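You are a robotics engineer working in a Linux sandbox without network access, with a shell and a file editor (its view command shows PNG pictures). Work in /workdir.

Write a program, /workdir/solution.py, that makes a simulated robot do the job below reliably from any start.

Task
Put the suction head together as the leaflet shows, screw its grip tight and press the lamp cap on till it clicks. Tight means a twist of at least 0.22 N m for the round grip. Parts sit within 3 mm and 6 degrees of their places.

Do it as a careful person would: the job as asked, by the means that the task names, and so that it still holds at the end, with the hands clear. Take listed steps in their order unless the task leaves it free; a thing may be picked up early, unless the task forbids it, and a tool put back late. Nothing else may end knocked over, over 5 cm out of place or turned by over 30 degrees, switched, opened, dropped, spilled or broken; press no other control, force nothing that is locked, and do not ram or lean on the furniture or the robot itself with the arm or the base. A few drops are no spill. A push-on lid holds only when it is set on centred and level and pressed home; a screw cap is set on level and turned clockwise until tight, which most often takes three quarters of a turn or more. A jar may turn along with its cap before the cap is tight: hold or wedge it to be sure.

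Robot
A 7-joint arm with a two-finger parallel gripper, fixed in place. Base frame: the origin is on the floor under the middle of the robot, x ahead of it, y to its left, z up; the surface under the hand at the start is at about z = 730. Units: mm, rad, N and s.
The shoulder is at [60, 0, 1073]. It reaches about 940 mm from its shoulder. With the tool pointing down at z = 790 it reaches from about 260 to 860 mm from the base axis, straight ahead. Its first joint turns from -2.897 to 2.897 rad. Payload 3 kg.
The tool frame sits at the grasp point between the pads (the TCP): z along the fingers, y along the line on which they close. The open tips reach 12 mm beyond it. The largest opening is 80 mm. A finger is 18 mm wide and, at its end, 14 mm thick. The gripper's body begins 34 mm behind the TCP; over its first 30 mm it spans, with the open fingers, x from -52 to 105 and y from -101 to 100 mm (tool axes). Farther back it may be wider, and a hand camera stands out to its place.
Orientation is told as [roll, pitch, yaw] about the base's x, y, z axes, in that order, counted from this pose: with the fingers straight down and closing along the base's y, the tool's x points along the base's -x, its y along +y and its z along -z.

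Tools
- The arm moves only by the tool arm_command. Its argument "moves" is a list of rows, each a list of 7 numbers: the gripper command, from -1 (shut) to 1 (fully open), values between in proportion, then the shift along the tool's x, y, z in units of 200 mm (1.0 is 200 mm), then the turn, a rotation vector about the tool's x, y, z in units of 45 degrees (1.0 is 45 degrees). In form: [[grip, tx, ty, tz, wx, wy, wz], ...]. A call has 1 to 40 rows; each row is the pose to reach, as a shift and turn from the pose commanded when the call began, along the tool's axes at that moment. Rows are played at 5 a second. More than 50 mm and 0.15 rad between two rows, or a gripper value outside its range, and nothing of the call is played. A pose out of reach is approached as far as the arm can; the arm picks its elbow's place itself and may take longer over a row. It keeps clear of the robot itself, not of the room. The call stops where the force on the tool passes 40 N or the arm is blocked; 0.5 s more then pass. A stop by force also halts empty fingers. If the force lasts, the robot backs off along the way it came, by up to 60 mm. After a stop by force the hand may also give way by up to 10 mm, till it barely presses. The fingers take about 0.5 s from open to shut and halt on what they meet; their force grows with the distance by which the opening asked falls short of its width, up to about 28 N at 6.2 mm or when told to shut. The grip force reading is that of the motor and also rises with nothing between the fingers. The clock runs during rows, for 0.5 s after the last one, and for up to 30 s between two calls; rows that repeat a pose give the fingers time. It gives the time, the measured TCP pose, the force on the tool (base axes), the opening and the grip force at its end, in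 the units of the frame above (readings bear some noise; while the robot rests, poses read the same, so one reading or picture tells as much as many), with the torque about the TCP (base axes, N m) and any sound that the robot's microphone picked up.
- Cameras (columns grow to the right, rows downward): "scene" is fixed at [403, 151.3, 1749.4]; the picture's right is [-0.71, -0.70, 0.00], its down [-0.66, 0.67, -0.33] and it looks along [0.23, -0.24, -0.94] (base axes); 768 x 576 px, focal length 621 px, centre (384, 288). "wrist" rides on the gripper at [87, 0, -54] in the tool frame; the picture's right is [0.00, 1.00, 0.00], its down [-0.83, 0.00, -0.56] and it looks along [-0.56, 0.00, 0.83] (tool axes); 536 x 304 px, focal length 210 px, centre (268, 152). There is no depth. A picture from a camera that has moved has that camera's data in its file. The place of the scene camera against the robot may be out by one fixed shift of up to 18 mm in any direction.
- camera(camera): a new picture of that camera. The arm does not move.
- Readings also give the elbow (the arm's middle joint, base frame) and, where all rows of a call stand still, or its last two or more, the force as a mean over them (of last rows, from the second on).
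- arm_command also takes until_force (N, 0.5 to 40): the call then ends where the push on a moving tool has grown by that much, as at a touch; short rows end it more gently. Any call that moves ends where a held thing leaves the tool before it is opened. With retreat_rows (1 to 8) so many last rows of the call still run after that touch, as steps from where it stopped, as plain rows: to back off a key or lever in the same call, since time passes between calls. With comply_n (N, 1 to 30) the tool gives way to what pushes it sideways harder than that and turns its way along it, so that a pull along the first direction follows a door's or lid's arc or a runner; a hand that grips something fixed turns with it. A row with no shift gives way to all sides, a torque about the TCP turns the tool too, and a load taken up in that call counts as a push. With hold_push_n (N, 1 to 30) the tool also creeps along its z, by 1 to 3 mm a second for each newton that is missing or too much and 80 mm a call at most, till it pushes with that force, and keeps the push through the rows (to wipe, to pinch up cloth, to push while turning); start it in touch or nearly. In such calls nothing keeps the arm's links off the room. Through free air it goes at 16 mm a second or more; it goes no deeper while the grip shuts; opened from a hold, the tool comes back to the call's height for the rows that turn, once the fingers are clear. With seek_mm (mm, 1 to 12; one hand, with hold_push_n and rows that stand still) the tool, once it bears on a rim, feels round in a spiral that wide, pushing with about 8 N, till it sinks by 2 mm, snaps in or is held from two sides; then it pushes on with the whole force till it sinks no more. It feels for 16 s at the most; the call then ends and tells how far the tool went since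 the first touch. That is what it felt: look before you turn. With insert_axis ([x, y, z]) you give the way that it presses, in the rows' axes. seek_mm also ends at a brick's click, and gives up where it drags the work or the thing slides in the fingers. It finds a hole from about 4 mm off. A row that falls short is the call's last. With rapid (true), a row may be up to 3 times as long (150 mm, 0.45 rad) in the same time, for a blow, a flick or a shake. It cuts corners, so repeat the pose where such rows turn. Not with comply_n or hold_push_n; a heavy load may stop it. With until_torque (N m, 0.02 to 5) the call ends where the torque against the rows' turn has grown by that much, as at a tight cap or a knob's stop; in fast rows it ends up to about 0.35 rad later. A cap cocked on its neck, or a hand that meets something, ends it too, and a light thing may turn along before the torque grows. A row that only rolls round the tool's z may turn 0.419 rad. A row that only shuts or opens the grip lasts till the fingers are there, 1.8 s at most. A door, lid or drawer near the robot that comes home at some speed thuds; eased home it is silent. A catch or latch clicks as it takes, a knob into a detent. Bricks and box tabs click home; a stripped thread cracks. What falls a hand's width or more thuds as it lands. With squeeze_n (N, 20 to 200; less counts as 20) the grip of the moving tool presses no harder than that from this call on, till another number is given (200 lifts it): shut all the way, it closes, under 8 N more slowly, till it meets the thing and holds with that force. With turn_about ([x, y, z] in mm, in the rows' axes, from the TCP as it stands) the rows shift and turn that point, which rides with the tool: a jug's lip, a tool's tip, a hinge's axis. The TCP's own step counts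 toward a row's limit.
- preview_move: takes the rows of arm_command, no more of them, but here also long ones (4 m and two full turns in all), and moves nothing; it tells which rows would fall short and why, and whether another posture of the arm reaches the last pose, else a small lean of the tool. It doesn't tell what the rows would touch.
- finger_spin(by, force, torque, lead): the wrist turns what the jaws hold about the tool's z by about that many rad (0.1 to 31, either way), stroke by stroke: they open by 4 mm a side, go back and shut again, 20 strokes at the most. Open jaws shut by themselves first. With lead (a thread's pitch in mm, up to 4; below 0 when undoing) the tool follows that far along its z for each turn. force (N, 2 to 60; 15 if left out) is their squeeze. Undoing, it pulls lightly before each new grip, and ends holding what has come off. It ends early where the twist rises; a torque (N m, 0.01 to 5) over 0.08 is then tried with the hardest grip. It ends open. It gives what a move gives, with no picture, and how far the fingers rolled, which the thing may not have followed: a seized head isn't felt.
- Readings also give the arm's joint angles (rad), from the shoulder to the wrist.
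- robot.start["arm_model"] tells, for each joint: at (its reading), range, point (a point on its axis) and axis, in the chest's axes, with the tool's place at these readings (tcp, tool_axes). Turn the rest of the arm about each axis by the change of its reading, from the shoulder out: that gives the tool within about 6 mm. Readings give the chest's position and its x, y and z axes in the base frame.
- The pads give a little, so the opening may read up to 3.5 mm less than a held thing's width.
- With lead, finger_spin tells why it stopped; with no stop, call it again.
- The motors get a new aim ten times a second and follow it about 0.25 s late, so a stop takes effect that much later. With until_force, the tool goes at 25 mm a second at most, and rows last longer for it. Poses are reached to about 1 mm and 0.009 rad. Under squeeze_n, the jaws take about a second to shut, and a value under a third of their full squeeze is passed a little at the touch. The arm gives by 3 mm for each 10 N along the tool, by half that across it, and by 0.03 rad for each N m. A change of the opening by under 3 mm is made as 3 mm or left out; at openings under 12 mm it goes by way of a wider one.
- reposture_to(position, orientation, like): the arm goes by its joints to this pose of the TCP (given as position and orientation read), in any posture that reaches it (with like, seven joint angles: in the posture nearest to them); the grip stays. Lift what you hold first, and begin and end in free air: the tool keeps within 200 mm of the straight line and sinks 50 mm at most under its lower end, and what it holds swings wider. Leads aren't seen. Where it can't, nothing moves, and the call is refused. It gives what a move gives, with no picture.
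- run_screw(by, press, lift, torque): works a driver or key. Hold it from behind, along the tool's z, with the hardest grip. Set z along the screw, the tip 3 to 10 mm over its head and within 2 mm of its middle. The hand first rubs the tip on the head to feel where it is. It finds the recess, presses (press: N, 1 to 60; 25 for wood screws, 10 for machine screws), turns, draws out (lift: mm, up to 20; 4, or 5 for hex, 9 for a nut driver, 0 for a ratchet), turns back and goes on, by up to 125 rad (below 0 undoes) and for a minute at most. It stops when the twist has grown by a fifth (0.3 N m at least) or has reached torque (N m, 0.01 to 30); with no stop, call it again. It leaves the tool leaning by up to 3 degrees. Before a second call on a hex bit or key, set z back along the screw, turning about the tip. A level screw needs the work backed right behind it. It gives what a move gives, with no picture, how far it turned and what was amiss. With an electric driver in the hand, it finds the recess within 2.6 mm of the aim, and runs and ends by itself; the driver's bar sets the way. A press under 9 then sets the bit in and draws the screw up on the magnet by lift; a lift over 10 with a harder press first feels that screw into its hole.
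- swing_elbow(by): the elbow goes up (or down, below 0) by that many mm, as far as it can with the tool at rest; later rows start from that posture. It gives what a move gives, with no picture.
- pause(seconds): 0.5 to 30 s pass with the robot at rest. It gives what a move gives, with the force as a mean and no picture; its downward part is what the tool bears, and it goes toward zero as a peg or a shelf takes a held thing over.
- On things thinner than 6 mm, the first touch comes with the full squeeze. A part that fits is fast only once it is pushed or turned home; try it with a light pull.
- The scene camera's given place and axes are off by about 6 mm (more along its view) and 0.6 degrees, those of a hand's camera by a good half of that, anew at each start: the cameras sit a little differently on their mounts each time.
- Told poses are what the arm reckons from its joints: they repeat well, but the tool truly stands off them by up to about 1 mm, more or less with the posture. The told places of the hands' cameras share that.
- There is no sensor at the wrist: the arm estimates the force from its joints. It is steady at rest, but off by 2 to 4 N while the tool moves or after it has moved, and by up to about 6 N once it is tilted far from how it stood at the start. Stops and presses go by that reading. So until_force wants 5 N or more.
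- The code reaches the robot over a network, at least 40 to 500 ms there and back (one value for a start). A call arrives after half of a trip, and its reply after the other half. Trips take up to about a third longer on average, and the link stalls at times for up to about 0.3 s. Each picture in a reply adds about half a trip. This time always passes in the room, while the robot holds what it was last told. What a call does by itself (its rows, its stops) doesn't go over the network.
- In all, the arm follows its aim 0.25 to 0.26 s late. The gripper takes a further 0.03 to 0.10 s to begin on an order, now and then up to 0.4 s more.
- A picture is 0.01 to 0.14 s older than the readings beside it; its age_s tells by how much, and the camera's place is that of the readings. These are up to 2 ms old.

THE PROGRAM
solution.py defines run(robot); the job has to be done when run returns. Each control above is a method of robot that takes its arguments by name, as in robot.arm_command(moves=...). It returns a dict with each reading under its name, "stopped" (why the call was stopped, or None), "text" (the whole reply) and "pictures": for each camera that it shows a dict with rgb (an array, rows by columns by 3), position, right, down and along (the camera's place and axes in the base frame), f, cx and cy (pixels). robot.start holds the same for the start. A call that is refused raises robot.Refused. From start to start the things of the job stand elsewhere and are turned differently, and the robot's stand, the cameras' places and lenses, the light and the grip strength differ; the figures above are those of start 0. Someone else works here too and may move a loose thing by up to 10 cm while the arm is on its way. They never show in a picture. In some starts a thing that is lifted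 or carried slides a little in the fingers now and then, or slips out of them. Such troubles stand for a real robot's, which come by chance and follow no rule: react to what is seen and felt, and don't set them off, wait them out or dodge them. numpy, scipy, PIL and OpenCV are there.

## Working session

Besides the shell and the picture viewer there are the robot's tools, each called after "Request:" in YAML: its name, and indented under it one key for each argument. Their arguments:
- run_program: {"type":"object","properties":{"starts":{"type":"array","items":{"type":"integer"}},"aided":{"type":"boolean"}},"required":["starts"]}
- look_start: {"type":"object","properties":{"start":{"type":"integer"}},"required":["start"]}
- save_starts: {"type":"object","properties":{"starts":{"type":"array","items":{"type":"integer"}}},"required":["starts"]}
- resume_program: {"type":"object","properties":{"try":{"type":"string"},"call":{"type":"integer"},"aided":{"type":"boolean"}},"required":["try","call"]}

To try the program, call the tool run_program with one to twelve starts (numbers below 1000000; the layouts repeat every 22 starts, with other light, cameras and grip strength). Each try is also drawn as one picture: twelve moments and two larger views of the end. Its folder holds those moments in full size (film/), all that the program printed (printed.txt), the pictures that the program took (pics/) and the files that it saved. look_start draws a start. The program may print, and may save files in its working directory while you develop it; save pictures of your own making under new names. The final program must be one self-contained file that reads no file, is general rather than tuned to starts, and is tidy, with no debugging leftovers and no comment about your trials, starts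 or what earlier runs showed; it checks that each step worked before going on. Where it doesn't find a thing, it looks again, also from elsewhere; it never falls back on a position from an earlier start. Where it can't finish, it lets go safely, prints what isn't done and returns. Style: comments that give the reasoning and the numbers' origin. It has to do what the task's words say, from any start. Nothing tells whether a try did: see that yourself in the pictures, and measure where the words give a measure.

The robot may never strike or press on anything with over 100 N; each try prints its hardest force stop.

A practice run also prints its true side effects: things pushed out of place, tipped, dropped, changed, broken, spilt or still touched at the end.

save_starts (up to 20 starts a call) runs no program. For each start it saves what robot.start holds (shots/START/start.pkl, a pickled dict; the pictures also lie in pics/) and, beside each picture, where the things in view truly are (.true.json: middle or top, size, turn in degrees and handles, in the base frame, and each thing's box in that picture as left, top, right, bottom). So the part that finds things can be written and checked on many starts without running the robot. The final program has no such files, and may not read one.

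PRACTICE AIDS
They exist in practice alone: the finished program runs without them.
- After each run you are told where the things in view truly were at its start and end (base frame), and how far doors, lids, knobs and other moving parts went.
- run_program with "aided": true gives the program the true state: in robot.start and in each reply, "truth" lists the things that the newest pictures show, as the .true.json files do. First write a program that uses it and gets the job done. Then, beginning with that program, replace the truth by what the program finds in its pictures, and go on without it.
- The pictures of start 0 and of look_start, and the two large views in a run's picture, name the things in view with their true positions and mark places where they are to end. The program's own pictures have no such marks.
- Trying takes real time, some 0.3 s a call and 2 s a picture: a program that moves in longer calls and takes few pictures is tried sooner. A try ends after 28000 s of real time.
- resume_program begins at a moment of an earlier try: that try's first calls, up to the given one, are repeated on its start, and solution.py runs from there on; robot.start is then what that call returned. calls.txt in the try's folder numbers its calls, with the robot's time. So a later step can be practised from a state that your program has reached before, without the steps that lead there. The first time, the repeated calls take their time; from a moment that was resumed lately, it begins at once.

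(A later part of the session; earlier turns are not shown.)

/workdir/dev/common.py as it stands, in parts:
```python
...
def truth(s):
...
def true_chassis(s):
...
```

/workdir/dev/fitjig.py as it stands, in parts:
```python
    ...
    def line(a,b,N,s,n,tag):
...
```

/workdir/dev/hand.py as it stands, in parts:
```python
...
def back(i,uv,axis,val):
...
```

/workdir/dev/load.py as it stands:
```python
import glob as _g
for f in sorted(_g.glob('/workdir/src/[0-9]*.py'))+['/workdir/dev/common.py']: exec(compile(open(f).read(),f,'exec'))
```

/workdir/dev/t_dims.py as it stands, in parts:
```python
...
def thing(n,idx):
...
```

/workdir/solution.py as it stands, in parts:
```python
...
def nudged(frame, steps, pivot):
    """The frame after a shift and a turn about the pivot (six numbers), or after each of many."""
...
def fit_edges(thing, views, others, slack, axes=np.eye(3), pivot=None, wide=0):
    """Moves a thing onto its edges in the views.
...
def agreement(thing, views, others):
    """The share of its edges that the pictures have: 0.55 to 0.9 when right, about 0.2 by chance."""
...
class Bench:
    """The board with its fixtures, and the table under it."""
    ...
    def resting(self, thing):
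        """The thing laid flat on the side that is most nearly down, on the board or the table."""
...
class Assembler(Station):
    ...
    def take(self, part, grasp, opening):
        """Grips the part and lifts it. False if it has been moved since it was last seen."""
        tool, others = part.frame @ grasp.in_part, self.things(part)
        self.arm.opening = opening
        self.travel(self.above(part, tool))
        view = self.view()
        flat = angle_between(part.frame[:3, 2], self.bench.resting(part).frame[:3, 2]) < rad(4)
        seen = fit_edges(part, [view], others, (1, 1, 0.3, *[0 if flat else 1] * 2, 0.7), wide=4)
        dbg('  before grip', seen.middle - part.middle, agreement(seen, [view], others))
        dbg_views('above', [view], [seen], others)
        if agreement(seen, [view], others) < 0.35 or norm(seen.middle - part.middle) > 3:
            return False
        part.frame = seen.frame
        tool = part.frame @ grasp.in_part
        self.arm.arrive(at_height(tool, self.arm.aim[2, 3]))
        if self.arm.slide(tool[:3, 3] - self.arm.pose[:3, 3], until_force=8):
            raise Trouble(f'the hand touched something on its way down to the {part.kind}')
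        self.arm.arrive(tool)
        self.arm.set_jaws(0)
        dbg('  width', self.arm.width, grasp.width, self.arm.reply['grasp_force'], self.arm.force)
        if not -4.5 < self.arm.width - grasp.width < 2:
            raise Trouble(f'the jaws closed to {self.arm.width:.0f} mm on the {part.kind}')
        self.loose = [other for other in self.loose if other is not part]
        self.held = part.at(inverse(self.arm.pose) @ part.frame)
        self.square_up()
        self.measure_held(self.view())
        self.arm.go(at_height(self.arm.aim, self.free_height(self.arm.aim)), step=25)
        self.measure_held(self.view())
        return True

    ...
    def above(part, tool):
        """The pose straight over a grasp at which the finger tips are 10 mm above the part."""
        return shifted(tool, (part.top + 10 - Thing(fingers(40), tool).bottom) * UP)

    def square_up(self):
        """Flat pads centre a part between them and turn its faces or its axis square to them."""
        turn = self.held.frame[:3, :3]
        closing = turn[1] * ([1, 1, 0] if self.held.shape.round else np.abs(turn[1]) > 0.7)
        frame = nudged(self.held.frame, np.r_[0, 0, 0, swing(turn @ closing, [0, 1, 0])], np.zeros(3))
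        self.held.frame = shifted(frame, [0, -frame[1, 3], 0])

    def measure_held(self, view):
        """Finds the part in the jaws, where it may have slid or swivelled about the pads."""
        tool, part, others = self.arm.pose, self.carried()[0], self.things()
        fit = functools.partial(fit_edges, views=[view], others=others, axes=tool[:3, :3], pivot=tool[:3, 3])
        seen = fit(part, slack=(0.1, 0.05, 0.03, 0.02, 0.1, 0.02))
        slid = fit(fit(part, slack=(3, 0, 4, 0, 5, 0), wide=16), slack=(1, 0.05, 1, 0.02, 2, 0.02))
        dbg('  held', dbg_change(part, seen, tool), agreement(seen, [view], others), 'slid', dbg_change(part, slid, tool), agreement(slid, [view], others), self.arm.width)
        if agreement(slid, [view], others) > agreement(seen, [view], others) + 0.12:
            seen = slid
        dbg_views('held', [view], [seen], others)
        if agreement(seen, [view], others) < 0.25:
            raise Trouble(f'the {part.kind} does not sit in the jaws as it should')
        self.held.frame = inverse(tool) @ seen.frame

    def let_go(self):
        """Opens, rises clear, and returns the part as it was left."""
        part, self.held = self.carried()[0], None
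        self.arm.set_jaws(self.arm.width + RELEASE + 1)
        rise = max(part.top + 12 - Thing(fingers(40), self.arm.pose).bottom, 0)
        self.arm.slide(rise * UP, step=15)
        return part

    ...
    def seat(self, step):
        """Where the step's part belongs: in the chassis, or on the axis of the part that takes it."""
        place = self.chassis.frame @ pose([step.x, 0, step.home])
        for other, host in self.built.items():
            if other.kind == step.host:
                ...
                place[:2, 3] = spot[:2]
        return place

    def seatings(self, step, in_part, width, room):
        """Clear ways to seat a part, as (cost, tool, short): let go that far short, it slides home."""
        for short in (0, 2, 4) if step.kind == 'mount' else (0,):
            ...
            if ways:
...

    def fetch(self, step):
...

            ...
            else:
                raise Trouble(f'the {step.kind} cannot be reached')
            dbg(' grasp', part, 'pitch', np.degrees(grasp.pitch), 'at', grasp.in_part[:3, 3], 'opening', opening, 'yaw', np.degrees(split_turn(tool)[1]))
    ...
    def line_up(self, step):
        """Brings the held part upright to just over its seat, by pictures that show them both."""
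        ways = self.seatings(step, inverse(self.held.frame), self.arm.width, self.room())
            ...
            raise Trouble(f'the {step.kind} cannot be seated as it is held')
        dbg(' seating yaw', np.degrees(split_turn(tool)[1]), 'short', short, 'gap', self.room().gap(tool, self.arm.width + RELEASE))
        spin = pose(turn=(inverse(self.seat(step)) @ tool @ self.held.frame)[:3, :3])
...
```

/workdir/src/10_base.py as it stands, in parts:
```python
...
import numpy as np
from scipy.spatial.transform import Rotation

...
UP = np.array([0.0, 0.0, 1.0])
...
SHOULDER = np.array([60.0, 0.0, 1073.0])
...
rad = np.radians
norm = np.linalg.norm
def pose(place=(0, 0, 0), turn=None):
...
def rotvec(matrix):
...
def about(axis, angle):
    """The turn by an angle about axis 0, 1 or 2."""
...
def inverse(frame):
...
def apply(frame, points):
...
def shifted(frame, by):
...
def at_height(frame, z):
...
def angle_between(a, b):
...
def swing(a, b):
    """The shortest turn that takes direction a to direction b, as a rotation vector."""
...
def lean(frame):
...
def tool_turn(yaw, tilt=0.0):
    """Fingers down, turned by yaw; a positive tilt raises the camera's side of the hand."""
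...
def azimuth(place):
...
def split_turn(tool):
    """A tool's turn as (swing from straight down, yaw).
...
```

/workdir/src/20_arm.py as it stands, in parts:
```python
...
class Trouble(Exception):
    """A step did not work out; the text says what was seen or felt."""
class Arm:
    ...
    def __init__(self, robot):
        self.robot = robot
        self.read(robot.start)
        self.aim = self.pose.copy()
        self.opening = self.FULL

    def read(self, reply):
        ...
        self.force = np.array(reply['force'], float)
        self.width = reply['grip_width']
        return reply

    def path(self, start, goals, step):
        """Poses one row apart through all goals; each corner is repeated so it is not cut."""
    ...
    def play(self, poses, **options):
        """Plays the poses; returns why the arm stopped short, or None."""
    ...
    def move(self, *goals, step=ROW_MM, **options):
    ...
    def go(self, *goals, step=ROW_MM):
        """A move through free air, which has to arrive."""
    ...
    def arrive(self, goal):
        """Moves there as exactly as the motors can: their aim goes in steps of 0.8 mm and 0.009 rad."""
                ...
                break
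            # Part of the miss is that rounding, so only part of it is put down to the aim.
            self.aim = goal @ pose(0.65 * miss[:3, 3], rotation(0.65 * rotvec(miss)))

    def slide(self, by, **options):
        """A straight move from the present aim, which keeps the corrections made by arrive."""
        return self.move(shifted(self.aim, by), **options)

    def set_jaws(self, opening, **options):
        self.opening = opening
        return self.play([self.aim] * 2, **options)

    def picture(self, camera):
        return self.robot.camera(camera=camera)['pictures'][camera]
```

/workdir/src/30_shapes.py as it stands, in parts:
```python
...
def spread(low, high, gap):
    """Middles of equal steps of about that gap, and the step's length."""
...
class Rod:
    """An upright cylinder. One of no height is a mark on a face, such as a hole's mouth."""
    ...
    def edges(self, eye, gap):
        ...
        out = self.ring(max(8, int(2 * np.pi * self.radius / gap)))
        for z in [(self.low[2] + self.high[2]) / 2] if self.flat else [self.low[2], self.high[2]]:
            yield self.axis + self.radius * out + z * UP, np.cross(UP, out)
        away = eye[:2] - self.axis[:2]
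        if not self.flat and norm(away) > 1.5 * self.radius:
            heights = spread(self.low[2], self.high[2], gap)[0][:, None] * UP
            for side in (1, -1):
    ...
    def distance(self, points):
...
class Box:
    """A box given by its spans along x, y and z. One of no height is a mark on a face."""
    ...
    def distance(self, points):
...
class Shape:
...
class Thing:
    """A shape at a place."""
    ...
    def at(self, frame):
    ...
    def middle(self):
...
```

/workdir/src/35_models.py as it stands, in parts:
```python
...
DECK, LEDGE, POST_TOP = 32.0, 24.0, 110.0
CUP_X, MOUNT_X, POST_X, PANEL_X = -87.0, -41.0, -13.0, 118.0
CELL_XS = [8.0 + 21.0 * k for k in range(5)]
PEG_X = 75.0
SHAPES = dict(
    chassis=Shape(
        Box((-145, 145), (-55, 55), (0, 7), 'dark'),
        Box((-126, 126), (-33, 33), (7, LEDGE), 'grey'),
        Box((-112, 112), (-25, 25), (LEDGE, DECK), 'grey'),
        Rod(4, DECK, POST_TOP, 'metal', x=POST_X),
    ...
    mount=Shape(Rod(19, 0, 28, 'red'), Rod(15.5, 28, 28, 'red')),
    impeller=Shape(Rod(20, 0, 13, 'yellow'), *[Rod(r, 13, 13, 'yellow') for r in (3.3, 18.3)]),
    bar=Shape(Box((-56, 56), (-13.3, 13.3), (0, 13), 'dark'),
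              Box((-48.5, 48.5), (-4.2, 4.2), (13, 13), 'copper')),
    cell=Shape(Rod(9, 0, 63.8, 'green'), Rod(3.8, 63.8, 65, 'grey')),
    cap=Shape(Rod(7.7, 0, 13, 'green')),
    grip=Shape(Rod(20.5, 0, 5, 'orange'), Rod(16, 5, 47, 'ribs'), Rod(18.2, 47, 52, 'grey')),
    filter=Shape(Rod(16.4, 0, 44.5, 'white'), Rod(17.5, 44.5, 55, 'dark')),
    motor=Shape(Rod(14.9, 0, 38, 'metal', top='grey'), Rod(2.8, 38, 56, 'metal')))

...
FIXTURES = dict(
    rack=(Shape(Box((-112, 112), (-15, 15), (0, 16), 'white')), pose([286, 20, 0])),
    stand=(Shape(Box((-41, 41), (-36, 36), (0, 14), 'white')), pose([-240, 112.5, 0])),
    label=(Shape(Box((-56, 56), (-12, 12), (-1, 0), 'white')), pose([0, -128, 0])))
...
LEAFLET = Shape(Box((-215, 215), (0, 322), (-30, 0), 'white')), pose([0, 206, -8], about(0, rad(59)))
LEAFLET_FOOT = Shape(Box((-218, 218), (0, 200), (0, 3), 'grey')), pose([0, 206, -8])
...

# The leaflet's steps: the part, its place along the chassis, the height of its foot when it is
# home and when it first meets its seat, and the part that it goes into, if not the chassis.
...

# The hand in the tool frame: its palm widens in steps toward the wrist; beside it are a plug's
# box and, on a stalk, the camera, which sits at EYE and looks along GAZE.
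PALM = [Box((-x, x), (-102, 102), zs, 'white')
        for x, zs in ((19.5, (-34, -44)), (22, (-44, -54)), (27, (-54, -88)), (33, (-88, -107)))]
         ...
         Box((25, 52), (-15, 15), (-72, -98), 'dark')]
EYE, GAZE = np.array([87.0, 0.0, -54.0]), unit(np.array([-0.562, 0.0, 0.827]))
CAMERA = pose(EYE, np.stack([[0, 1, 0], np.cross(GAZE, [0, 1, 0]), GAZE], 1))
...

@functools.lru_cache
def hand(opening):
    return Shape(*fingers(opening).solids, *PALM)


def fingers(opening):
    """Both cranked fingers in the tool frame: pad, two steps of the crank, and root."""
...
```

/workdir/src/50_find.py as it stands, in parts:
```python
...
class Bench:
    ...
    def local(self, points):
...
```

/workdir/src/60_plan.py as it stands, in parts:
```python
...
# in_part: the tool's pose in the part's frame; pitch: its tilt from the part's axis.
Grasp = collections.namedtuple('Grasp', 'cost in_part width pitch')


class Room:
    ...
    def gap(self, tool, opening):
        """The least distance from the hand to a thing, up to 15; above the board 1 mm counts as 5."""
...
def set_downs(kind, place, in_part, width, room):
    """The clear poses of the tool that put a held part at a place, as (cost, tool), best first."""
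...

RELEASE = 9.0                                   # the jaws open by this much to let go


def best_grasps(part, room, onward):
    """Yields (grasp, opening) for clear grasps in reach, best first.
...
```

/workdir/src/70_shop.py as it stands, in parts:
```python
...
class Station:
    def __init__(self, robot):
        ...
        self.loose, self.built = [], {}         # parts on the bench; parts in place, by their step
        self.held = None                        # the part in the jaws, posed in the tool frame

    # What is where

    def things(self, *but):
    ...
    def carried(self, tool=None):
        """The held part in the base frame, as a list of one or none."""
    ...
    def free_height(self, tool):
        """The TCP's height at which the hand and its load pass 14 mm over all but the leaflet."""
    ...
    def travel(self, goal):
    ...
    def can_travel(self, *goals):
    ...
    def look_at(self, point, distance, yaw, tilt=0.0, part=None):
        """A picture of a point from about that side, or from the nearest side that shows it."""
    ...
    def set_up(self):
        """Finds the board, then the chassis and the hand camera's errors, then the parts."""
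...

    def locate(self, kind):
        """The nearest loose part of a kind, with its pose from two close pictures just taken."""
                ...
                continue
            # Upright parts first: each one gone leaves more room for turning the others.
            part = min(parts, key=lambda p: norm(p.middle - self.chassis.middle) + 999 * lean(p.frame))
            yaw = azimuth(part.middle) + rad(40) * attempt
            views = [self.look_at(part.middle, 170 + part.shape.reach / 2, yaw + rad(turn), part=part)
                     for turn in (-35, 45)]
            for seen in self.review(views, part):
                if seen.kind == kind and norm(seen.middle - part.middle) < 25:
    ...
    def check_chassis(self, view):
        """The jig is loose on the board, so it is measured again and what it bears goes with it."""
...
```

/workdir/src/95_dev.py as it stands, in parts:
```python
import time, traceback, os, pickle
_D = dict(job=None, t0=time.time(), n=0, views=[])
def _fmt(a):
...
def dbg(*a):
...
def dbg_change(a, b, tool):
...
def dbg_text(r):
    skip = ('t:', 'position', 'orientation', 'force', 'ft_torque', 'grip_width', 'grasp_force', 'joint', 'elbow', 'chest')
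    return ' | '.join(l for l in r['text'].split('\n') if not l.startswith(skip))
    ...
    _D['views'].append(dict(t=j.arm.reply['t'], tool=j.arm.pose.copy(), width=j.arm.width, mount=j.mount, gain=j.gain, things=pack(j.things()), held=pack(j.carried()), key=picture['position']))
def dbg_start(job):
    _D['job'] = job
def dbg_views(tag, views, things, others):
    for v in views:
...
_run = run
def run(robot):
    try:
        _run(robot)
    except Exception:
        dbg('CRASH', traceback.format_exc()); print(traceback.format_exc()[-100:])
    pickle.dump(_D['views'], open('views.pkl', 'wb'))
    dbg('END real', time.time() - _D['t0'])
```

```bash
cd /workdir; cat > dev/ed.py <<'E'
def sub(f,a,b,n=1):
    f='/workdir/src/'+f; s=open(f).read(); assert a in s,(f,a); open(f,'w').write(s.replace(a,b) if n==0 else s.replace(a,b,n))
def between(f,a,b,new):
    f='/workdir/src/'+f; s=open(f).read(); i=s.index(a); j=s.index(b,i) if b else len(s); open(f,'w').write(s[:i]+new+s[j:])
E
python3 - <<'E'
exec(open('dev/ed.py').read())
sub('30_shapes.py','''        for z in [(self.low[2] + self.high[2]) / 2] if self.flat else [self.low[2], self.high[2]]:
            yield self.axis + self.radius * out + z * UP, np.cross(UP, out)
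''','''        lower = max(self.low[2], 1.5)           # every part's foot has a chamfer of that height
        for z in [(lower + self.high[2]) / 2] if self.flat else [lower, self.high[2]]:
            yield self.axis + self.radius * out + z * UP, np.cross(UP, out)
''')
sub('30_shapes.py',"heights = spread(self.low[2], self.high[2], gap)[0][:, None] * UP","heights = spread(lower, self.high[2], gap)[0][:, None] * UP")
sub('35_models.py',"cell=Shape(Rod(9, 0, 63.8, 'green'), Rod(3.8, 63.8, 65, 'grey')),","cell=Shape(Rod(9, 0, 63.6, 'green'), Rod(3.9, 63.6, 65.2, 'grey')),")
sub('35_models.py',"Rod(7.7, 0, 13, 'green')","Rod(7.9, 0, 12.8, 'green')")
sub('35_models.py',"Rod(20.5, 0, 5, 'orange'), Rod(16, 5, 47, 'ribs'), Rod(18.2, 47, 52, 'grey')","Rod(20.6, 0, 6.8, 'orange'), Rod(18.1, 6.8, 47.2, 'ribs'), Rod(18.1, 47.2, 52.2, 'grey')")
sub('35_models.py',"Rod(16.4, 0, 44.5, 'white'), Rod(17.5, 44.5, 55, 'dark')","Rod(16.5, 0, 44.5, 'white'), Rod(17.3, 44.5, 55, 'dark')")
sub('35_models.py',"Rod(2.8, 38, 56, 'metal')","Rod(2.9, 38, 55, 'metal')")
sub('35_models.py',"impeller=Shape(Rod(20, 0, 13, 'yellow'), *[Rod(r, 13, 13, 'yellow') for r in (3.3, 18.3)]),","impeller=Shape(Rod(20, 0, 13.2, 'yellow'), *[Rod(r, 13.2, 13.2, 'yellow') for r in (3.6, 18.2)]),")
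between('35_models.py',"# The leaflet's steps","# The hand in the tool frame",'''# The leaflet's steps: the part, its place along the chassis, the heights of its foot when it is
# home and when it first meets its seat (felt by lowering it), and the part that it goes into,
# if that is not the chassis.
Step = collections.namedtuple('Step', 'kind x home mouth host', defaults=[None])
STEPS = [Step('mount', MOUNT_X, 13.5, DECK), Step('cup', CUP_X, 13.5, DECK),
         Step('motor', MOUNT_X, 17, 42, 'mount'), Step('filter', CUP_X, 17, 56, 'cup'),
         Step('impeller', MOUNT_X, 56, 73, 'motor'),
         *[Step('cell', x, 13.7, DECK) for x in CELL_XS], Step('bar', CELL_XS[2], 73.2, 79),
         Step('panel', -PANEL_X, 10, LEDGE), Step('panel', PANEL_X, 10, LEDGE),
         Step('cover', 0, 24.3, 95), Step('grip', POST_X, 92, POST_TOP),
         Step('cap', PEG_X, 92, 99, 'cover')]
THREAD, PITCH = 4.8, 1.25                       # the grip rests this far up on its M8 thread

''')

sub('20_arm.py','''        self.robot = robot
        self.read(robot.start)
''','''        self.robot = robot
        self.sounds = ''                        # all that was heard since this was last cleared
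        self.read(robot.start)
''')
sub('20_arm.py','''        self.width = reply['grip_width']
''','''        self.width = reply['grip_width']
        self.sounds += ''.join(line for line in reply['text'].splitlines() if line.startswith('heard'))
        dbg('   heard', dbg_text(reply)) if 'heard' in reply['text'] else None
''')
between('20_arm.py',"    def slide(","    def set_jaws",'''    def slide(self, by, **options):
        return self.move(shifted(self.aim, by), **options)

    def sink(self, depth):
        """Goes down till something is met; returns how much of the depth is left.

        The force reading drifts by up to 6 N in motion, so a touch counts when it is felt twice.
        """
        end, left = self.aim[2, 3] - depth, np.inf
        while True:
            stopped = self.move(at_height(self.aim, end), until_force=7)
            before, left = left, self.pose[2, 3] - end
            if not stopped or left < 4 or left > before - 1.5:
                return left

    def seek(self, push):
        """Feels round for the way in, and then presses down with that force."""
        down = [float(v) for v in -self.aim[2, :3]]
        self.play([self.aim] * 3, hold_push_n=push, seek_mm=3, insert_axis=down)
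        self.aim = self.pose.copy()

    def spin(self, **options):
        """Turns what the jaws hold, stroke by stroke; returns why that stopped, or None."""
        stopped = self.read(self.robot.finger_spin(**options))['stopped']
        self.aim, self.opening = self.pose.copy(), self.width
        return stopped

''')

# planning
sub('60_plan.py','''RELEASE = 9.0                                   # the jaws open by this much to let go

''','''def side_down(thing):
    """0 for a thing that stands upright, 1 for one that lies, 2 for one that is upside down."""
    return round(lean(thing.frame) / rad(90))


def tipping_angle(thing):
    """How far a thing at rest can be leaned, any way, and still fall back."""
    corners = apply(thing.frame, thing.shape.corners) - thing.middle
    height = -corners[:, 2].min()
    foot = corners[corners[:, 2] < 3 - height]
    return np.arctan2(min((foot @ about(2, rad(turn))[0]).max() for turn in range(0, 360, 45)), height)


def rest_tilts(held, width, bench):
    """The hand's tilts at which a held part can be left on the board, as (cost, tilt), best first.

    A part that is let go leaning by about half its tipping angle falls back on its foot, which
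    spares the hand a tilt that would bring its camera down on the board.
    """
    out = []
    for tilt in rad(np.arange(-50, 51, 2.5)):
        tool = pose(turn=tool_turn(0, tilt))
        part = held.at(tool @ held.frame)
        rest = bench.resting(part)
        left, limit = norm(rotvec(rest.frame @ inverse(part.frame))), tipping_angle(rest)
        clear = (Thing(fingers(width), tool).bottom > part.bottom + 0.9
                 and Thing(Shape(*PALM), tool).bottom > part.bottom + 5)
        if clear and limit > rad(12) and left < 0.55 * limit:
            out.append((15 * side_down(rest) + 8 * left / limit + 3 * abs(tilt), tilt))
    return sorted(out)


def free_spots(room):
    """Places on the board that are in easy reach, the most open first."""
    grid = [[u, v, 0] for u in range(-380, 381, 20) for v in range(-100, 141, 20)]
    spots = apply(room.bench.frame, grid)
    clearances = cKDTree(room.points[:, :2]).query(spots[:, :2])[0]
    costs = np.abs(norm((spots - SHOULDER)[:, :2], axis=1) - 520) / 6 - np.minimum(clearances, 110)
    out = []
    for n in np.argsort(costs):
        if clearances[n] > 35 and all(norm(spots[n] - other) > 70 for other in out):
            out.append(spots[n])
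    return out

''')
sub('60_plan.py','''Grasp = collections.namedtuple('Grasp', 'cost in_part width pitch')
''','''Grasp = collections.namedtuple('Grasp', 'cost in_part width pitch')
RELEASE = 9.0                                   # the jaws open by this much to let go
''')
sub('10_base.py',"from scipy.spatial.transform","from scipy.spatial import cKDTree\nfrom scipy.spatial.transform")
sub('60_plan.py',"Thing(Shape(*PALM), tool)","Thing(PALM, tool)")
between('35_models.py',"PALM = [","EYE, GAZE",'''PALM = Shape(
    *[Box((-x, x), (-102, 102), zs, 'white')
      for x, zs in ((19.5, (-34, -44)), (22, (-44, -54)), (27, (-54, -88)), (33, (-88, -107)))],
    Rod(48, -260, -107, 'white'), Box((-52, -20), (-18, 18), (-44, -80), 'dark'),
    Box((66, 105), (-22, 22), (-34, -76), 'dark'), Box((52, 75), (-15, 15), (-56, -85), 'dark'),
    Box((25, 52), (-15, 15), (-72, -98), 'dark'))
''')
sub('35_models.py',"*fingers(opening).solids, *PALM)","*fingers(opening).solids, *PALM.solids)")
sub('35_models.py',"def fingers(opening)","@functools.lru_cache\ndef fingers(opening)")

sub('70_shop.py','''            # Upright parts first: each one gone leaves more room for turning the others.
            part = min(parts, key=lambda p: norm(p.middle - self.chassis.middle) + 999 * lean(p.frame))
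            yaw = azimuth(part.middle) + rad(40) * attempt
            views = [self.look_at(part.middle, 170 + part.shape.reach / 2, yaw + rad(turn), part=part)
                     for turn in (-35, 45)]
''','''            part = min(parts, key=self.urgency)
            yaw, turns = azimuth(part.middle), (-35, 45)
            if side_down(part) == 1:            # only its ends tell which way round it lies
                yaw, turns = np.arctan2(part.frame[1, 2], part.frame[0, 2]), (20, 160)
            views = [self.look_at(part.middle, 170 + part.shape.reach / 2, yaw + rad(turn + 40 * attempt), part=part)
                     for turn in turns]
''')
sub('70_shop.py','''    def locate(self, kind):''','''    def urgency(self, part):
        """First a part that has got onto the chassis, then one just set down, then upright ones."""
        on_chassis = self.chassis.shape.distance(apply(inverse(self.chassis.frame), part.middle) * [1, 1, 0]) < 5
        return (not on_chassis, norm(part.middle - self.last_left) > 40, side_down(part),
                norm(part.middle - self.chassis.middle))

    def locate(self, kind):''')
sub('70_shop.py','''        self.held = None                        # the part in the jaws, posed in the tool frame
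''','''        self.held = None                        # the part in the jaws, posed in the tool frame
        self.last_left = np.zeros(3)            # where a part was last set down or lost
''')
E
cat > src/80_job.py <<'E'


# ----------------------------------------------------------------------------------------------
# Taking parts up and setting them down
# ----------------------------------------------------------------------------------------------

class Handler(Station):

    def take(self, part, grasp, opening):
        """Grips the part and lifts it. False if it has been moved since it was last seen."""
        tool, others = part.frame @ grasp.in_part, self.things(part)
        self.arm.opening = opening
        self.travel(self.above(part, tool))
        view = self.view()
        flat = angle_between(part.frame[:3, 2], self.bench.resting(part).frame[:3, 2]) < rad(4)
        seen = fit_edges(part, [view], others, (1, 1, 0.3, *[0 if flat else 1] * 2, 0.7), wide=4)
        dbg('  before grip', seen.middle - part.middle, agreement(seen, [view], others))
        dbg_views('above', [view], [seen], others)
        if agreement(seen, [view], others) < 0.35 or norm(seen.middle - part.middle) > 3:
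            return False
        part.frame = seen.frame
        tool = part.frame @ grasp.in_part
        self.arm.arrive(at_height(tool, self.arm.aim[2, 3]))
        if self.arm.sink(self.arm.pose[2, 3] - tool[2, 3]) > 2:
            raise Trouble(f'the hand touched something on its way down to the {part.kind}')
        self.arm.set_jaws(0)
        dbg('  width', self.arm.width, grasp.width, self.arm.reply['grasp_force'], self.arm.force)
        if not -4.5 < self.arm.width - grasp.width < 2:
            raise Trouble(f'the jaws closed to {self.arm.width:.0f} mm on the {part.kind}')
        self.loose = [other for other in self.loose if other is not part]
        self.held = part.at(inverse(self.arm.pose) @ part.frame)
        self.square_up()
        self.rise()
        self.measure_held(self.view())
        return True

    @staticmethod
    def above(part, tool):
        """The pose straight over a grasp at which the finger tips are 10 mm above the part."""
        return shifted(tool, (part.top + 10 - Thing(fingers(40), tool).bottom) * UP)

    def rise(self):
        self.arm.go(at_height(self.arm.aim, max(self.free_height(self.arm.aim), self.arm.aim[2, 3])), step=25)

    def square_up(self):
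        """Flat pads centre a part between them and turn its faces or its axis square to them."""
        turn = self.held.frame[:3, :3]
        closing = turn[1] * ([1, 1, 0] if self.held.shape.round else np.abs(turn[1]) > 0.7)
        frame = nudged(self.held.frame, np.r_[0, 0, 0, swing(turn @ closing, [0, 1, 0])], np.zeros(3))
        self.held.frame = shifted(frame, [0, -frame[1, 3], 0])

    def measure_held(self, view):
        """Finds the part in the jaws, where it may have slid or swivelled about the pads.

        One picture tells little about depth, so a slide is believed only if it fits clearly better.
        """
        tool, part, others = self.arm.pose, self.carried()[0], self.things()
        fit = functools.partial(fit_edges, views=[view], others=others, axes=tool[:3, :3], pivot=tool[:3, 3])
        seen = fit(part, slack=(0.25, 0.05, 0.05, 0.02, 0.1, 0.02))
        slid = fit(fit(part, slack=(2, 0, 5, 0, 5, 0), wide=16), slack=(0.5, 0.05, 1, 0.02, 1.5, 0.02))
        dbg('  held', dbg_change(part, seen, tool), agreement(seen, [view], others), 'slid', dbg_change(part, slid, tool), agreement(slid, [view], others), self.arm.width)
        if agreement(slid, [view], others) > agreement(seen, [view], others) + 0.12:
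            dbg('  SLID')
            seen = slid
        dbg_views('held', [view], [seen], others)
        if agreement(seen, [view], others) < 0.25:
            raise Trouble(f'the {part.kind} does not sit in the jaws as it should')
        self.held.frame = inverse(tool) @ seen.frame

    def let_go(self):
        """Opens, rises clear, and returns the part as it was left."""
        part, self.held = self.carried()[0], None
        self.arm.set_jaws(self.arm.width + RELEASE + 1)
        rise = max(part.top + 12 - Thing(fingers(40), self.arm.pose).bottom, 0)
        self.arm.slide(rise * UP, step=15)
        return part

    def resting_places(self):
        """Yields clear poses of the tool that leave the held part on the board, the best first."""
        room = self.room()
        spots = free_spots(room)[:6]
        for _, tilt in rest_tilts(self.held, round(self.arm.width), self.bench)[:3]:
            for spot in spots:
                tools = []
                for yaw in rad(np.arange(0, 360, 30)):
                    tool = pose(turn=tool_turn(yaw, tilt))
                    part = self.carried(tool)[0]
                    tools.append(shifted(tool, spot - [*part.middle[:2], part.bottom]))
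                for tool in sorted(filter(within_reach, tools), key=awkwardness):
                    beside = self.carried(tool)[0]
                    gaps = beside.shape.distance(apply(inverse(beside.frame), room.points))
                    if gaps.min() > 15 and room.gap(shifted(tool, 2 * UP), self.arm.width + RELEASE) > 8:
                        yield tool

    def put_down(self, useful=lambda part: True):
        """Leaves the held part on the board, upright if that can be, and where it is of use."""
        tools = list(itertools.islice(filter(self.can_travel, self.resting_places()), 10))
        if not tools:
            raise Trouble(f'there is no place to set the {self.held.kind} down')
        tool = next((t for t in tools if useful(self.bench.resting(self.carried(t)[0]))), tools[0])
        dbg(' put down', self.carried(tool)[0], 'yaw', np.degrees(split_turn(tool)[1]), 'tilt', np.degrees(norm(split_turn(tool)[0])))
        self.travel(shifted(tool, 25 * UP))
        left = self.arm.sink(29)
        dbg('  touched down', left)
        dbg_views('down', [self.view()], self.carried(), [])
        part = self.bench.resting(self.let_go())
        self.loose.append(part)
        self.last_left = part.middle


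# ----------------------------------------------------------------------------------------------
# The job
# ----------------------------------------------------------------------------------------------

class Assembler(Handler):

    def seat(self, step):
        """Where the step's part belongs: in the chassis, or on the axis of the part that takes it."""
        place = self.chassis.frame @ pose([step.x, 0, step.home])
        for other, host in self.built.items():
            if other.kind == step.host:
                spot = apply(host.frame, [step.x - other.x, 0, step.mouth - other.home])
                place[:2, 3] = spot[:2]
        return place

    def seatings(self, step, in_part, width, room):
        """Clear ways to seat a part, as (cost, tool, short): let go that far short, it slides home."""
        # A steep hand is hard to guide; only a panel needs one, as it can't be stood on the board.
        if angle_between(in_part[:3, 2], -UP) < rad(53 if step.kind == 'panel' else 27):
            for short in (0, 2, 4) if step.kind == 'mount' else (0,):
                ways = set_downs(step.kind, shifted(self.seat(step), short * UP), in_part, width, room)
                if ways:
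                    return [(cost + short, tool, short) for cost, tool in ways]
        return []

    def choose_grasps(self, step, part):
        """Yields (grasp, opening): first those to fit the part from, then those to set it down anew."""
        room, known = self.room(part), {}

        def onward(grasp):
            held = part.at(inverse(grasp.in_part))
            key = (round(grasp.pitch, 2), grasp.width, *np.round(held.frame[:3, 3], 1))
            if key not in known:
                ways = self.seatings(step, grasp.in_part, grasp.width, room)
                costs = [way[0] for way in ways] or [20 + cost for cost, _ in rest_tilts(held, grasp.width, self.bench)]
                known[key] = min(costs, default=None)
            return known[key]

        return best_grasps(part, room, onward)

    def gets_on(self, step, part):
        """Whether a part that is left like this can be fitted, or at least be stood up."""
        if side_down(part) == 0:
            return True
        for grasp, _ in itertools.islice(self.choose_grasps(step, part), 1):
            tilts = rest_tilts(part.at(inverse(grasp.in_part)), grasp.width, self.bench)
            return step.kind == 'panel' or tilts[0][0] < 15
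        return False

    def fetch(self, step):
        """Takes up a part for the step; returns the tool's pose for seating it and how far short."""
        for _ in range(7):
            part = self.locate(step.kind)
            for grasp, opening in itertools.islice(self.choose_grasps(step, part), 15):
                tool = part.frame @ grasp.in_part
                if self.can_travel(self.above(part, tool), tool):
                    break
            else:
                raise Trouble(f'the {step.kind} cannot be reached')
            dbg(' grasp', part, 'pitch', np.degrees(grasp.pitch), 'at', grasp.in_part[:3, 3], 'opening', opening, 'yaw', np.degrees(split_turn(tool)[1]), 'tilt', np.degrees(norm(split_turn(tool)[0])))
            if not self.take(part, grasp, opening):
                continue
            for _, tool, short in self.seatings(step, inverse(self.held.frame), self.arm.width, self.room())[:6]:
                if self.can_travel(shifted(tool, (step.mouth - step.home) * UP), tool):
                    dbg(' seating yaw', np.degrees(split_turn(tool)[1]), 'short', short, 'gap', self.room().gap(tool, self.arm.width + RELEASE))
                    return tool, short
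            self.put_down(functools.partial(self.gets_on, step))
        raise Trouble(f'the {step.kind} cannot be got into the jaws the right way up')

    def line_up(self, step, tool):
        """Brings the held part upright to just over its seat, by pictures that show them both."""
        rise = (step.mouth - step.home + 5) * UP
        spin = pose(turn=(inverse(self.seat(step)) @ tool @ self.held.frame)[:3, :3])
        self.travel(shifted(tool, rise + 12 * UP))
        for _ in range(4):
            view = self.view()
            self.measure_held(view)
            self.check_chassis(view)
            dbg_views('hover', [view], [self.chassis, *self.built.values(), *self.carried()], self.things() + self.carried())
            goal = shifted(self.seat(step) @ spin, rise) @ inverse(self.held.frame)
            miss = norm((self.carried(goal)[0].frame - self.carried()[0].frame)[:3, 3])
            self.arm.arrive(goal)
            if miss < 1.5:
                break

    def height_left(self, step):
        return self.carried()[0].frame[2, 3] - self.seat(step)[2, 3]

    def lower(self, step, short):
        """Lowers the part, feeling for the way in if it lands on the rim. True once it is in."""
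        def home():
            dbg('  lowered', 'left', self.height_left(step), 'off', (inverse(self.seat(step)) @ self.carried()[0].frame)[:2, 3], self.arm.force, dbg_text(self.arm.reply)[:200] * ('mean' in self.arm.reply['text']))
            if step.kind == 'cap':
                return 'snap' in self.arm.sounds or 'click' in self.arm.sounds
            return self.height_left(step) < short + 2.5 + THREAD * (step.kind == 'grip')

        self.arm.sounds = ''
        self.arm.sink(self.height_left(step) - short + 3 * (not short))
        if home():
            return True
        self.arm.seek(18 if step.kind == 'cap' else 9)
        return home()

    def check_seated(self, step, part, height=0.0):
        """Measures a part that was just let go. If it is not in its place it counts as loose."""
        others, view = self.things(), self.view()
        part = part.at(at_height(part.frame, self.seat(step)[2, 3] + height))
        self.built[step] = part
        self.check_chassis(view)
        seen = fit_edges(part, [view], others, (0.7, 0.7, 3, 1, 1, 0.5), wide=8)
        off = seen.frame[:3, 3] - self.seat(step)[:3, 3] - height * UP
        dbg('  seated', off, np.degrees(lean(seen.frame)), agreement(seen, [view], others))
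        dbg_views('seated', [view], [seen], others)
        self.built[step] = seen
        if norm(off) > 2.8 or lean(seen.frame) > rad(5) or agreement(seen, [view], others) < 0.4:
            self.loose.append(self.built.pop(step))
            raise Trouble(f'the {step.kind} is not in its place')

    def screw_down(self, step):
        """Takes the grip anew, with the wrist on the post's axis, and turns it till it is tight."""
        grip = self.built[step]
        axis = self.seat(step)[:3, 3] + THREAD * UP
        tool = pose(axis + 44 * UP, tool_turn(azimuth(axis) + rad(45)))
        self.arm.opening = 50
        self.travel(self.above(grip, tool))
        self.arm.arrive(tool)
        for _ in range(5):
            stopped = self.arm.spin(by=31, force=20, torque=0.35, lead=PITCH)
            dbg('  spin', dbg_text(self.arm.reply), self.arm.reply['ft_torque'], 'sunk', tool[2, 3] - self.arm.pose[2, 3])
            if stopped:
                break
        dbg_twist(self)
        self.arm.set_jaws(50)
        self.arm.go(self.above(grip, self.arm.aim), step=15)
        self.check_seated(step, self.built.pop(step))

    def fit_part(self, step):
        tool, short = self.fetch(step)
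        spin = inverse(self.seat(step)) @ tool @ self.held.frame
        for _ in range(3):
            self.line_up(step, self.seat(step) @ spin @ inverse(self.held.frame))
            if self.lower(step, short):
                break
            self.arm.go(shifted(self.arm.aim, (step.mouth - step.home + 17 - self.height_left(step)) * UP), step=10)
        else:
            raise Trouble(f'the {step.kind} does not go in')
        self.check_seated(step, self.let_go(), THREAD * (step.kind == 'grip'))
        if step.kind == 'grip':
            self.screw_down(step)

    def recover(self):
        """Gets the hand clear and empty after some trouble."""
        self.arm.play([self.arm.aim] * 2)
        if self.held and self.arm.width < 4:
            self.last_left, self.held = self.carried()[0].middle, None
        if not self.held:
            self.arm.set_jaws(self.arm.width + RELEASE)
        self.rise()
        if self.held:
            self.put_down()

    def assemble(self):
        troubles = 0
        while todo := [step for step in STEPS if step not in self.built]:
            dbg('STEP', todo[0].kind, todo[0].x)
            dbg_snapshot(self)
            try:
                if troubles:
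                    self.recover()
                self.fit_part(todo[0])
                troubles = 0
            except Trouble as trouble:
                dbg('TROUBLE', trouble, '|', dbg_text(self.arm.reply))
                troubles += 1
                if troubles > 4:
                    raise


def run(robot):
    job = Assembler(robot)
    dbg_start(job)
    job.set_up()
    job.assemble()
    job.arm.go(at_height(job.arm.aim, 950))
E
python3 - <<'E'
exec(open('/workdir/dev/ed.py').read())
sub('95_dev.py','''def dbg_start(job):
    _D['job'] = job
''','''class _Counter:
    def __init__(s, robot): s._r, s.n = robot, 0
    def __getattr__(s, k):
        a = getattr(s._r, k)
        if k in ('start', 'Refused'): return a
        def call(**kw):
            s.n += 1
            return a(**kw)
        return call
def dbg_snapshot(j):
    pack = lambda ts: [(t.kind, t.frame.copy()) for t in ts]
    n = j.arm.robot.n + _D.get('n0', 0)
    dbg('  call', n)
    _D['snaps'][n] = dict(mount=j.mount, gain=j.gain, bench=j.bench.frame, fixtures=pack(j.bench.fixtures), chassis=j.chassis.frame.copy(), loose=pack(j.loose),
        built={STEPS.index(s): t.frame.copy() for s, t in j.built.items()}, held=pack([j.held] if j.held else []), aim=j.arm.aim.copy(), opening=j.arm.opening, reply={k: v for k, v in j.arm.reply.items() if k not in ('pictures', 'truth')}, last=j.last_left)
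def dbg_restore(j, s):
    shapes = dict({n: v[0] for n, v in FIXTURES.items()}, leaflet=LEAFLET[0], foot=LEAFLET_FOOT[0], **SHAPES)
    un = lambda l: [Thing(shapes[k], f, k) for k, f in l]
    j.mount, j.gain, j.bench, j.chassis = s['mount'], s['gain'], Bench(s['bench']), Thing(SHAPES['chassis'], s['chassis'], 'chassis')
    j.bench.fixtures, j.loose, j.held, j.last_left = un(s['fixtures']), un(s['loose']), (un(s['held']) + [None])[0], s['last']
    j.built = {STEPS[n]: Thing(SHAPES[STEPS[n].kind], f, STEPS[n].kind) for n, f in s['built'].items()}
    j.arm.aim, j.arm.opening = s['aim'], s['opening']
def dbg_twist(j):
    if not TWIST: return
    arm = j.arm; arm.set_jaws(0); arm.set_jaws(0); start = arm.pose.copy(); z0 = arm.reply['ft_torque'][2]
    for k in range(8):
        arm.move(arm.aim @ pose(turn=about(2, 0.01)))
        dbg('   twist', rotvec(inverse(start) @ arm.pose)[2] * 1000, arm.reply['ft_torque'][2] - z0)
        if abs(arm.reply['ft_torque'][2] - z0) > .3: break
TWIST = True; ONLY = None; RESUME = None
def dbg_start(job):
    _D['job'] = job
    job.arm.robot = _Counter(job.arm.robot)
    if ONLY: STEPS[:] = [s for s in STEPS if s.kind in ONLY]
    if RESUME:
        _D['n0'] = RESUME[0]; dbg_restore(job, RESUME[1]); job.set_up = lambda: None
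''')
sub('95_dev.py',"views=[])","views=[], snaps={})")
sub('95_dev.py',"    pickle.dump(_D['views']","    pickle.dump(_D['snaps'], open('snaps.pkl', 'wb'))\n    pickle.dump(_D['views']")
sub('95_dev.py','''def run(robot):
''','''def run(robot):
    if RESUME and 'position' not in robot.start: robot.start.update(RESUME[1]['reply'])
''')
sub('20_arm.py',"        dbg('   heard', dbg_text(reply)) if 'heard' in reply['text'] else None\n","        dbg('   heard', dbg_text(reply), reply.get('heard')) if 'heard' in reply['text'] else None\n")
E
cat > dev/resume.py <<'E'
# usage: resume.py RUN CALL   -> builds solution.py that goes on from that snapshot
import sys,pickle,os
os.system('sh /workdir/dev/build.sh')
s=pickle.load(open(f'/workdir/runs/{sys.argv[1]}/snaps.pkl','rb')); n=int(sys.argv[2])
open('/workdir/solution.py','a').write(f"\nRESUME = {n}, pickle.loads({pickle.dumps(s[n])!r})\n"+''.join(a+'\n' for a in sys.argv[3:]))
E
sh dev/build.sh; cat dev/t_plan.py
```

```text
exec(open('dev/load.py').read())
import sys
class Dummy: start=dict(orientation=[0,0,0],position=[400,0,1000],force=[0,0,0],grip_width=80,t=0)
for s in [int(a) for a in sys.argv[1:]]:
    J=Assembler(Dummy()); CH=true_chassis(s); J.bench=Bench(CH); J.chassis=Thing(SHAPES['chassis'],CH,'chassis')
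    sl=CH@pose([70,0,0]); J.bench.fixtures+=[Thing(LEAFLET[0],sl@LEAFLET[1],'leaflet')]
    J.loose=[Thing(SHAPES[n],pose([*t['centre'][:2],t['foot_top_z'][0]],about(2,rad(t['yaw']))),n) for n,t in truth(s) if not t['tilt']]
    for step in STEPS:
        ps=[p for p in J.loose if p.kind==step.kind]
        if ps:
            part=ps[0]; room=J.room(part); known={}; t0=time.time()
            def onward(grasp):
                key = (round(grasp.pitch, 2), grasp.width, *np.round(inverse(grasp.in_part)[:3, 3], 1))
                if key not in known: known[key] = abs(grasp.pitch) < rad(27) and J.seatings(step, grasp.in_part, grasp.width, room)
                return known[key][0][0] if known[key] else None
            g=next(best_grasps(part,room,onward),None)
            if g:
                g,o=g; w=J.seatings(step,g.in_part,g.width,room)[0]
                print(s,step.kind,'pitch',round(np.degrees(g.pitch),1),'h',g.in_part[2,3].round(1),'w',g.width,'open',o,'yaw',round(np.degrees(split_turn(part.frame@g.in_part)[1])),'seat yaw',round(np.degrees(split_turn(w[1])[1])),'short',w[2],'gap',round(room.gap(w[1],g.width+RELEASE),1),'t',round(time.time()-t0,1))
            else: print(s,step.kind,'NONE',round(time.time()-t0,1))
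            J.loose.remove(part)
        J.built[step]=Thing(SHAPES[step.kind],J.seat(step),step.kind)
```

```bash
cd /workdir; cat > /tmp/a.py <<'E'
exec(open('/workdir/dev/load.py').read())
for s in (1,3,21,6):
    for n,t in truth(s):
        if t['tilt']: print(s,{k:v for k,v in t.items() if k not in('box',)})
E
python3 /tmp/a.py
```

```text
1 {'name': 'fan motor', 'centre': [861.0, 249.0, 745.0], 'size': [30.0, 30.0, 56.0], 'yaw': 89.0, 'tilt': 90, 'foot_top_z': [724.0, 766.0]}
3 {'name': 'battery cell', 'centre': [467.0, -77.0, 739.0], 'size': [18.0, 18.0, 65.0], 'yaw': -85.0, 'tilt': 90, 'foot_top_z': [726.0, 751.0]}
21 {'name': 'battery cell', 'centre': [459.0, 0.0, 739.0], 'size': [18.0, 18.0, 65.0], 'yaw': -88.0, 'tilt': 90, 'foot_top_z': [728.0, 749.0]}
21 {'name': 'lamp cap', 'centre': [481.0, -269.0, 738.0], 'size': [16.0, 16.0, 13.0], 'yaw': -94.0, 'tilt': 90, 'foot_top_z': [728.0, 748.0]}
6 {'name': 'motor mount', 'centre': [488.0, 156.0, 749.0], 'size': [38.0, 38.0, 28.0], 'yaw': 43.0, 'tilt': 19, 'foot_top_z': [727.0, 771.0]}
6 {'name': 'battery cell', 'centre': [458.0, -300.0, 739.0], 'size': [18.0, 18.0, 65.0], 'yaw': 89.0, 'tilt': 90, 'foot_top_z': [726.0, 752.0]}
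```

```bash
cd /workdir; cat > dev/t_plan.py <<'E'
exec(open('/workdir/dev/load.py').read())
import sys
class Dummy: start=dict(orientation=[0,0,0],position=[400,0,1000],force=[0,0,0],grip_width=80,t=0,text='')
def world(s):
    J=Assembler(Dummy()); CH=true_chassis(s); J.bench=Bench(CH); J.chassis=Thing(SHAPES['chassis'],CH,'chassis')
    sl=CH@pose([70,0,0]); J.bench.fixtures+=[Thing(LEAFLET[0],sl@LEAFLET[1],'leaflet')]
    J.loose=[Thing(SHAPES[n],pose([*t['centre'][:2],t['foot_top_z'][0]],about(2,rad(t['yaw']))),n) for n,t in truth(s) if not t['tilt']]
    return J
def sim(J,step,part):
    for n in range(5):
        t0=time.time(); g=next(J.choose_grasps(step,part),None)
        if not g: print('   NONE',round(time.time()-t0,1)); return
        g,o=g; tool=part.frame@g.in_part; J.loose=[p for p in J.loose if p is not part]
        J.held=part.at(inverse(g.in_part)); J.arm.width=g.width
        ways=J.seatings(step,g.in_part,g.width,J.room())
        msg=f"   {step.kind} side {side_down(part)} pitch {np.degrees(g.pitch):.0f} at {g.in_part[:3,3].round(1)} tilt {np.degrees(np.arcsin(tool[2,0])):.0f} yaw-az {np.degrees(split_turn(tool)[1]-azimuth(tool[:3,3])):.0f} t {time.time()-t0:.1f}"
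        if ways: print(msg,'FIT'); J.held=None; return
        tools=list(itertools.islice(J.resting_places(),10))
        if not tools: print(msg,'no place'); J.held=None; return
        t=next((t for t in tools if J.gets_on(step,J.bench.resting(J.carried(t)[0]))),tools[0]); p=J.carried(t)[0]
        print(msg,f"-> at {J.bench.local(p.middle).round()} lean {np.degrees(lean(p.frame)):.0f} tilt {np.degrees(np.arcsin(t[2,0])):.0f} t {time.time()-t0:.1f}")
        part=J.bench.resting(p); J.loose.append(part); J.held=None
if __name__=='__main__':
  for spec in sys.argv[1:]:
    s,kind,x,y,az,ln=spec.split(','); J=world(int(s)); print(spec)
    for step in STEPS:
        ps=[p for p in J.loose if p.kind==step.kind]
        if ps: J.loose.remove(ps[0])
        if step.kind==kind:
            part=Thing(SHAPES[kind],pose([float(x),float(y),750],about(2,rad(float(az)))@about(1,rad(float(ln)))),kind); part=part.at(shifted(part.frame,part.frame[:3,3]-part.middle))
            part=J.bench.resting(part); J.loose.append(part); sim(J,step,part); break
        J.built[step]=Thing(SHAPES[step.kind],J.seat(step),step.kind)
E
cat dev/par.sh; sh dev/par.sh dev/t_plan.py "1,motor,861,249,0,90 3,cell,467,-77,5,90 3,cell,467,-77,185,90 5,motor,297,802,0,0 0,impeller,560,200,0,180 0,grip,560,200,0,90" "21,cap,481,-269,0,90 0,panel,560,200,30,90 0,mount,560,200,0,180 0,filter,560,200,0,90 0,cup,560,200,0,90 0,bar,560,200,0,180"
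```

```text
export OMP_NUM_THREADS=1 OPENBLAS_NUM_THREADS=1
python3 $1 $2 > /tmp/a.txt 2>&1 & python3 $1 $3 > /tmp/b.txt 2>&1; wait; cat /tmp/a.txt /tmp/b.txt
Still running in the background as job /tmp/bash_jobs.1000/0520f13f4bd6 (pid 3591).
```

```bash
cat /tmp/a.txt /tmp/b.txt; top -bn1 | head -12
```

```text
1,motor,861,249,0,90
   motor side 1 pitch 112 at [-6.5  0.  31.8] tilt 23 yaw-az 163 t 7.6 -> at [-320. -100.   15.] lean 90 tilt 22 t 45.6
   motor side 1 pitch -38 at [-2.4  0.  31.7] tilt 53 yaw-az 176 t 17.9 -> at [-320. -100.   29.] lean 5 tilt -33 t 17.9
   motor side 0 pitch 7 at [ 0.   0.  40.5] tilt 7 yaw-az 25 t 5.8 FIT
3,cell,467,-77,5,90
   cell side 1 pitch -45 at [-7.4  0.  51.4] tilt 45 yaw-az 15 t 17.9 -> at [-260. -100.   33.] lean 2 tilt -42 t 18.0
   cell side 0 pitch -7 at [ 0.  0. 56.] tilt -8 yaw-az 28 t 1.7 FIT
3,cell,467,-77,185,90
   cell side 1 pitch 90 at [-7.  0. 54.] tilt 0 yaw-az 17 t 16.1 -> at [-260. -100.    9.] lean 90 tilt 0 t 54.4
   cell side 1 pitch -45 at [-7.4  0.  57.4] tilt 45 yaw-az 177 t 19.4 -> at [-260. -100.   33.] lean 0 tilt -45 t 19.5
   cell side 0 pitch -7 at [ 0.  0. 56.] tilt -7 yaw-az 27 t 1.7 FIT
5,motor,297,802,0,0
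   motor side 0 pitch 30 at [ 0.   0.  30.5] tilt 30 yaw-az 136 t 5.9 -> at [-260. -100.   28.] lean 0 tilt 30 t 5.9
   motor side 0 pitch 7 at [ 0.   0.  40.5] tilt 8 yaw-az 33 t 6.2 FIT
0,impeller,560,200,0,180
   impeller side 2 pitch -128 at [-3.9  3.9 -2.8] tilt 53 yaw-az 23 t 10.0 -> at [-260. -100.   20.] lean 100 tilt -28 t 16.2
   impeller side 1 pitch -38 at [-3.   3.  11.1] tilt 53 yaw-az 36 t 6.6 -> at [-260. -100.   12.] lean 15 tilt -22 t 6.6
   impeller side 0 pitch 0 at [ 0.   0.  13.5] tilt -0 yaw-az 32 t 1.1 FIT
0,grip,560,200,0,90
   grip side 1 pitch -38 at [ 0.   0.  44.5] tilt 52 yaw-az -21 t 20.2 -> at [-260. -100.   26.] lean 0 tilt -38 t 20.3
   grip side 0 pitch 0 at [ 0.   0.  44.5] tilt 0 yaw-az 36 t 0.2 FIT
top - 10:12:12 up  2:48,  0 users,  load average: 1.00, 1.02, 0.68
Tasks: 83 total, 2 running, 81 sleep, 0 d-sleep, 0 stopped, 0 zombie
%Cpu(s): 48.8 us,  0.0 sy,  0.0 ni, 44.2 id,  2.3 wa,  0.0 hi,  2.3 si,  2.3 st 
MiB Mem :   3984.7 total,   3664.7 free,    365.8 used,    156.4 buff/cache     
MiB Swap:      0.0 total,      0.0 free,      0.0 used.   3618.9 avail Mem 

  PID USER      PR  NI    VIRT    RES    SHR S  %CPU  %MEM     TIME+ COMMAND
 3597 agent     20   0  411580  98776  44660 R  99.1   2.4   9:45.31 python3.13
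    1 root      10 -10   65740  13480  10036 S   5.0   0.3   0:27.82 process_a+
    2 root      20   0       0      0      0 S   0.0   0.0   0:00.00 kthreadd
    3 root      20   0       0      0      0 S   0.0   0.0   0:00.00 pool_work+
    4 root       0 -20       0      0      0 I   0.0   0.0   0:00.00 kworker/R+
```

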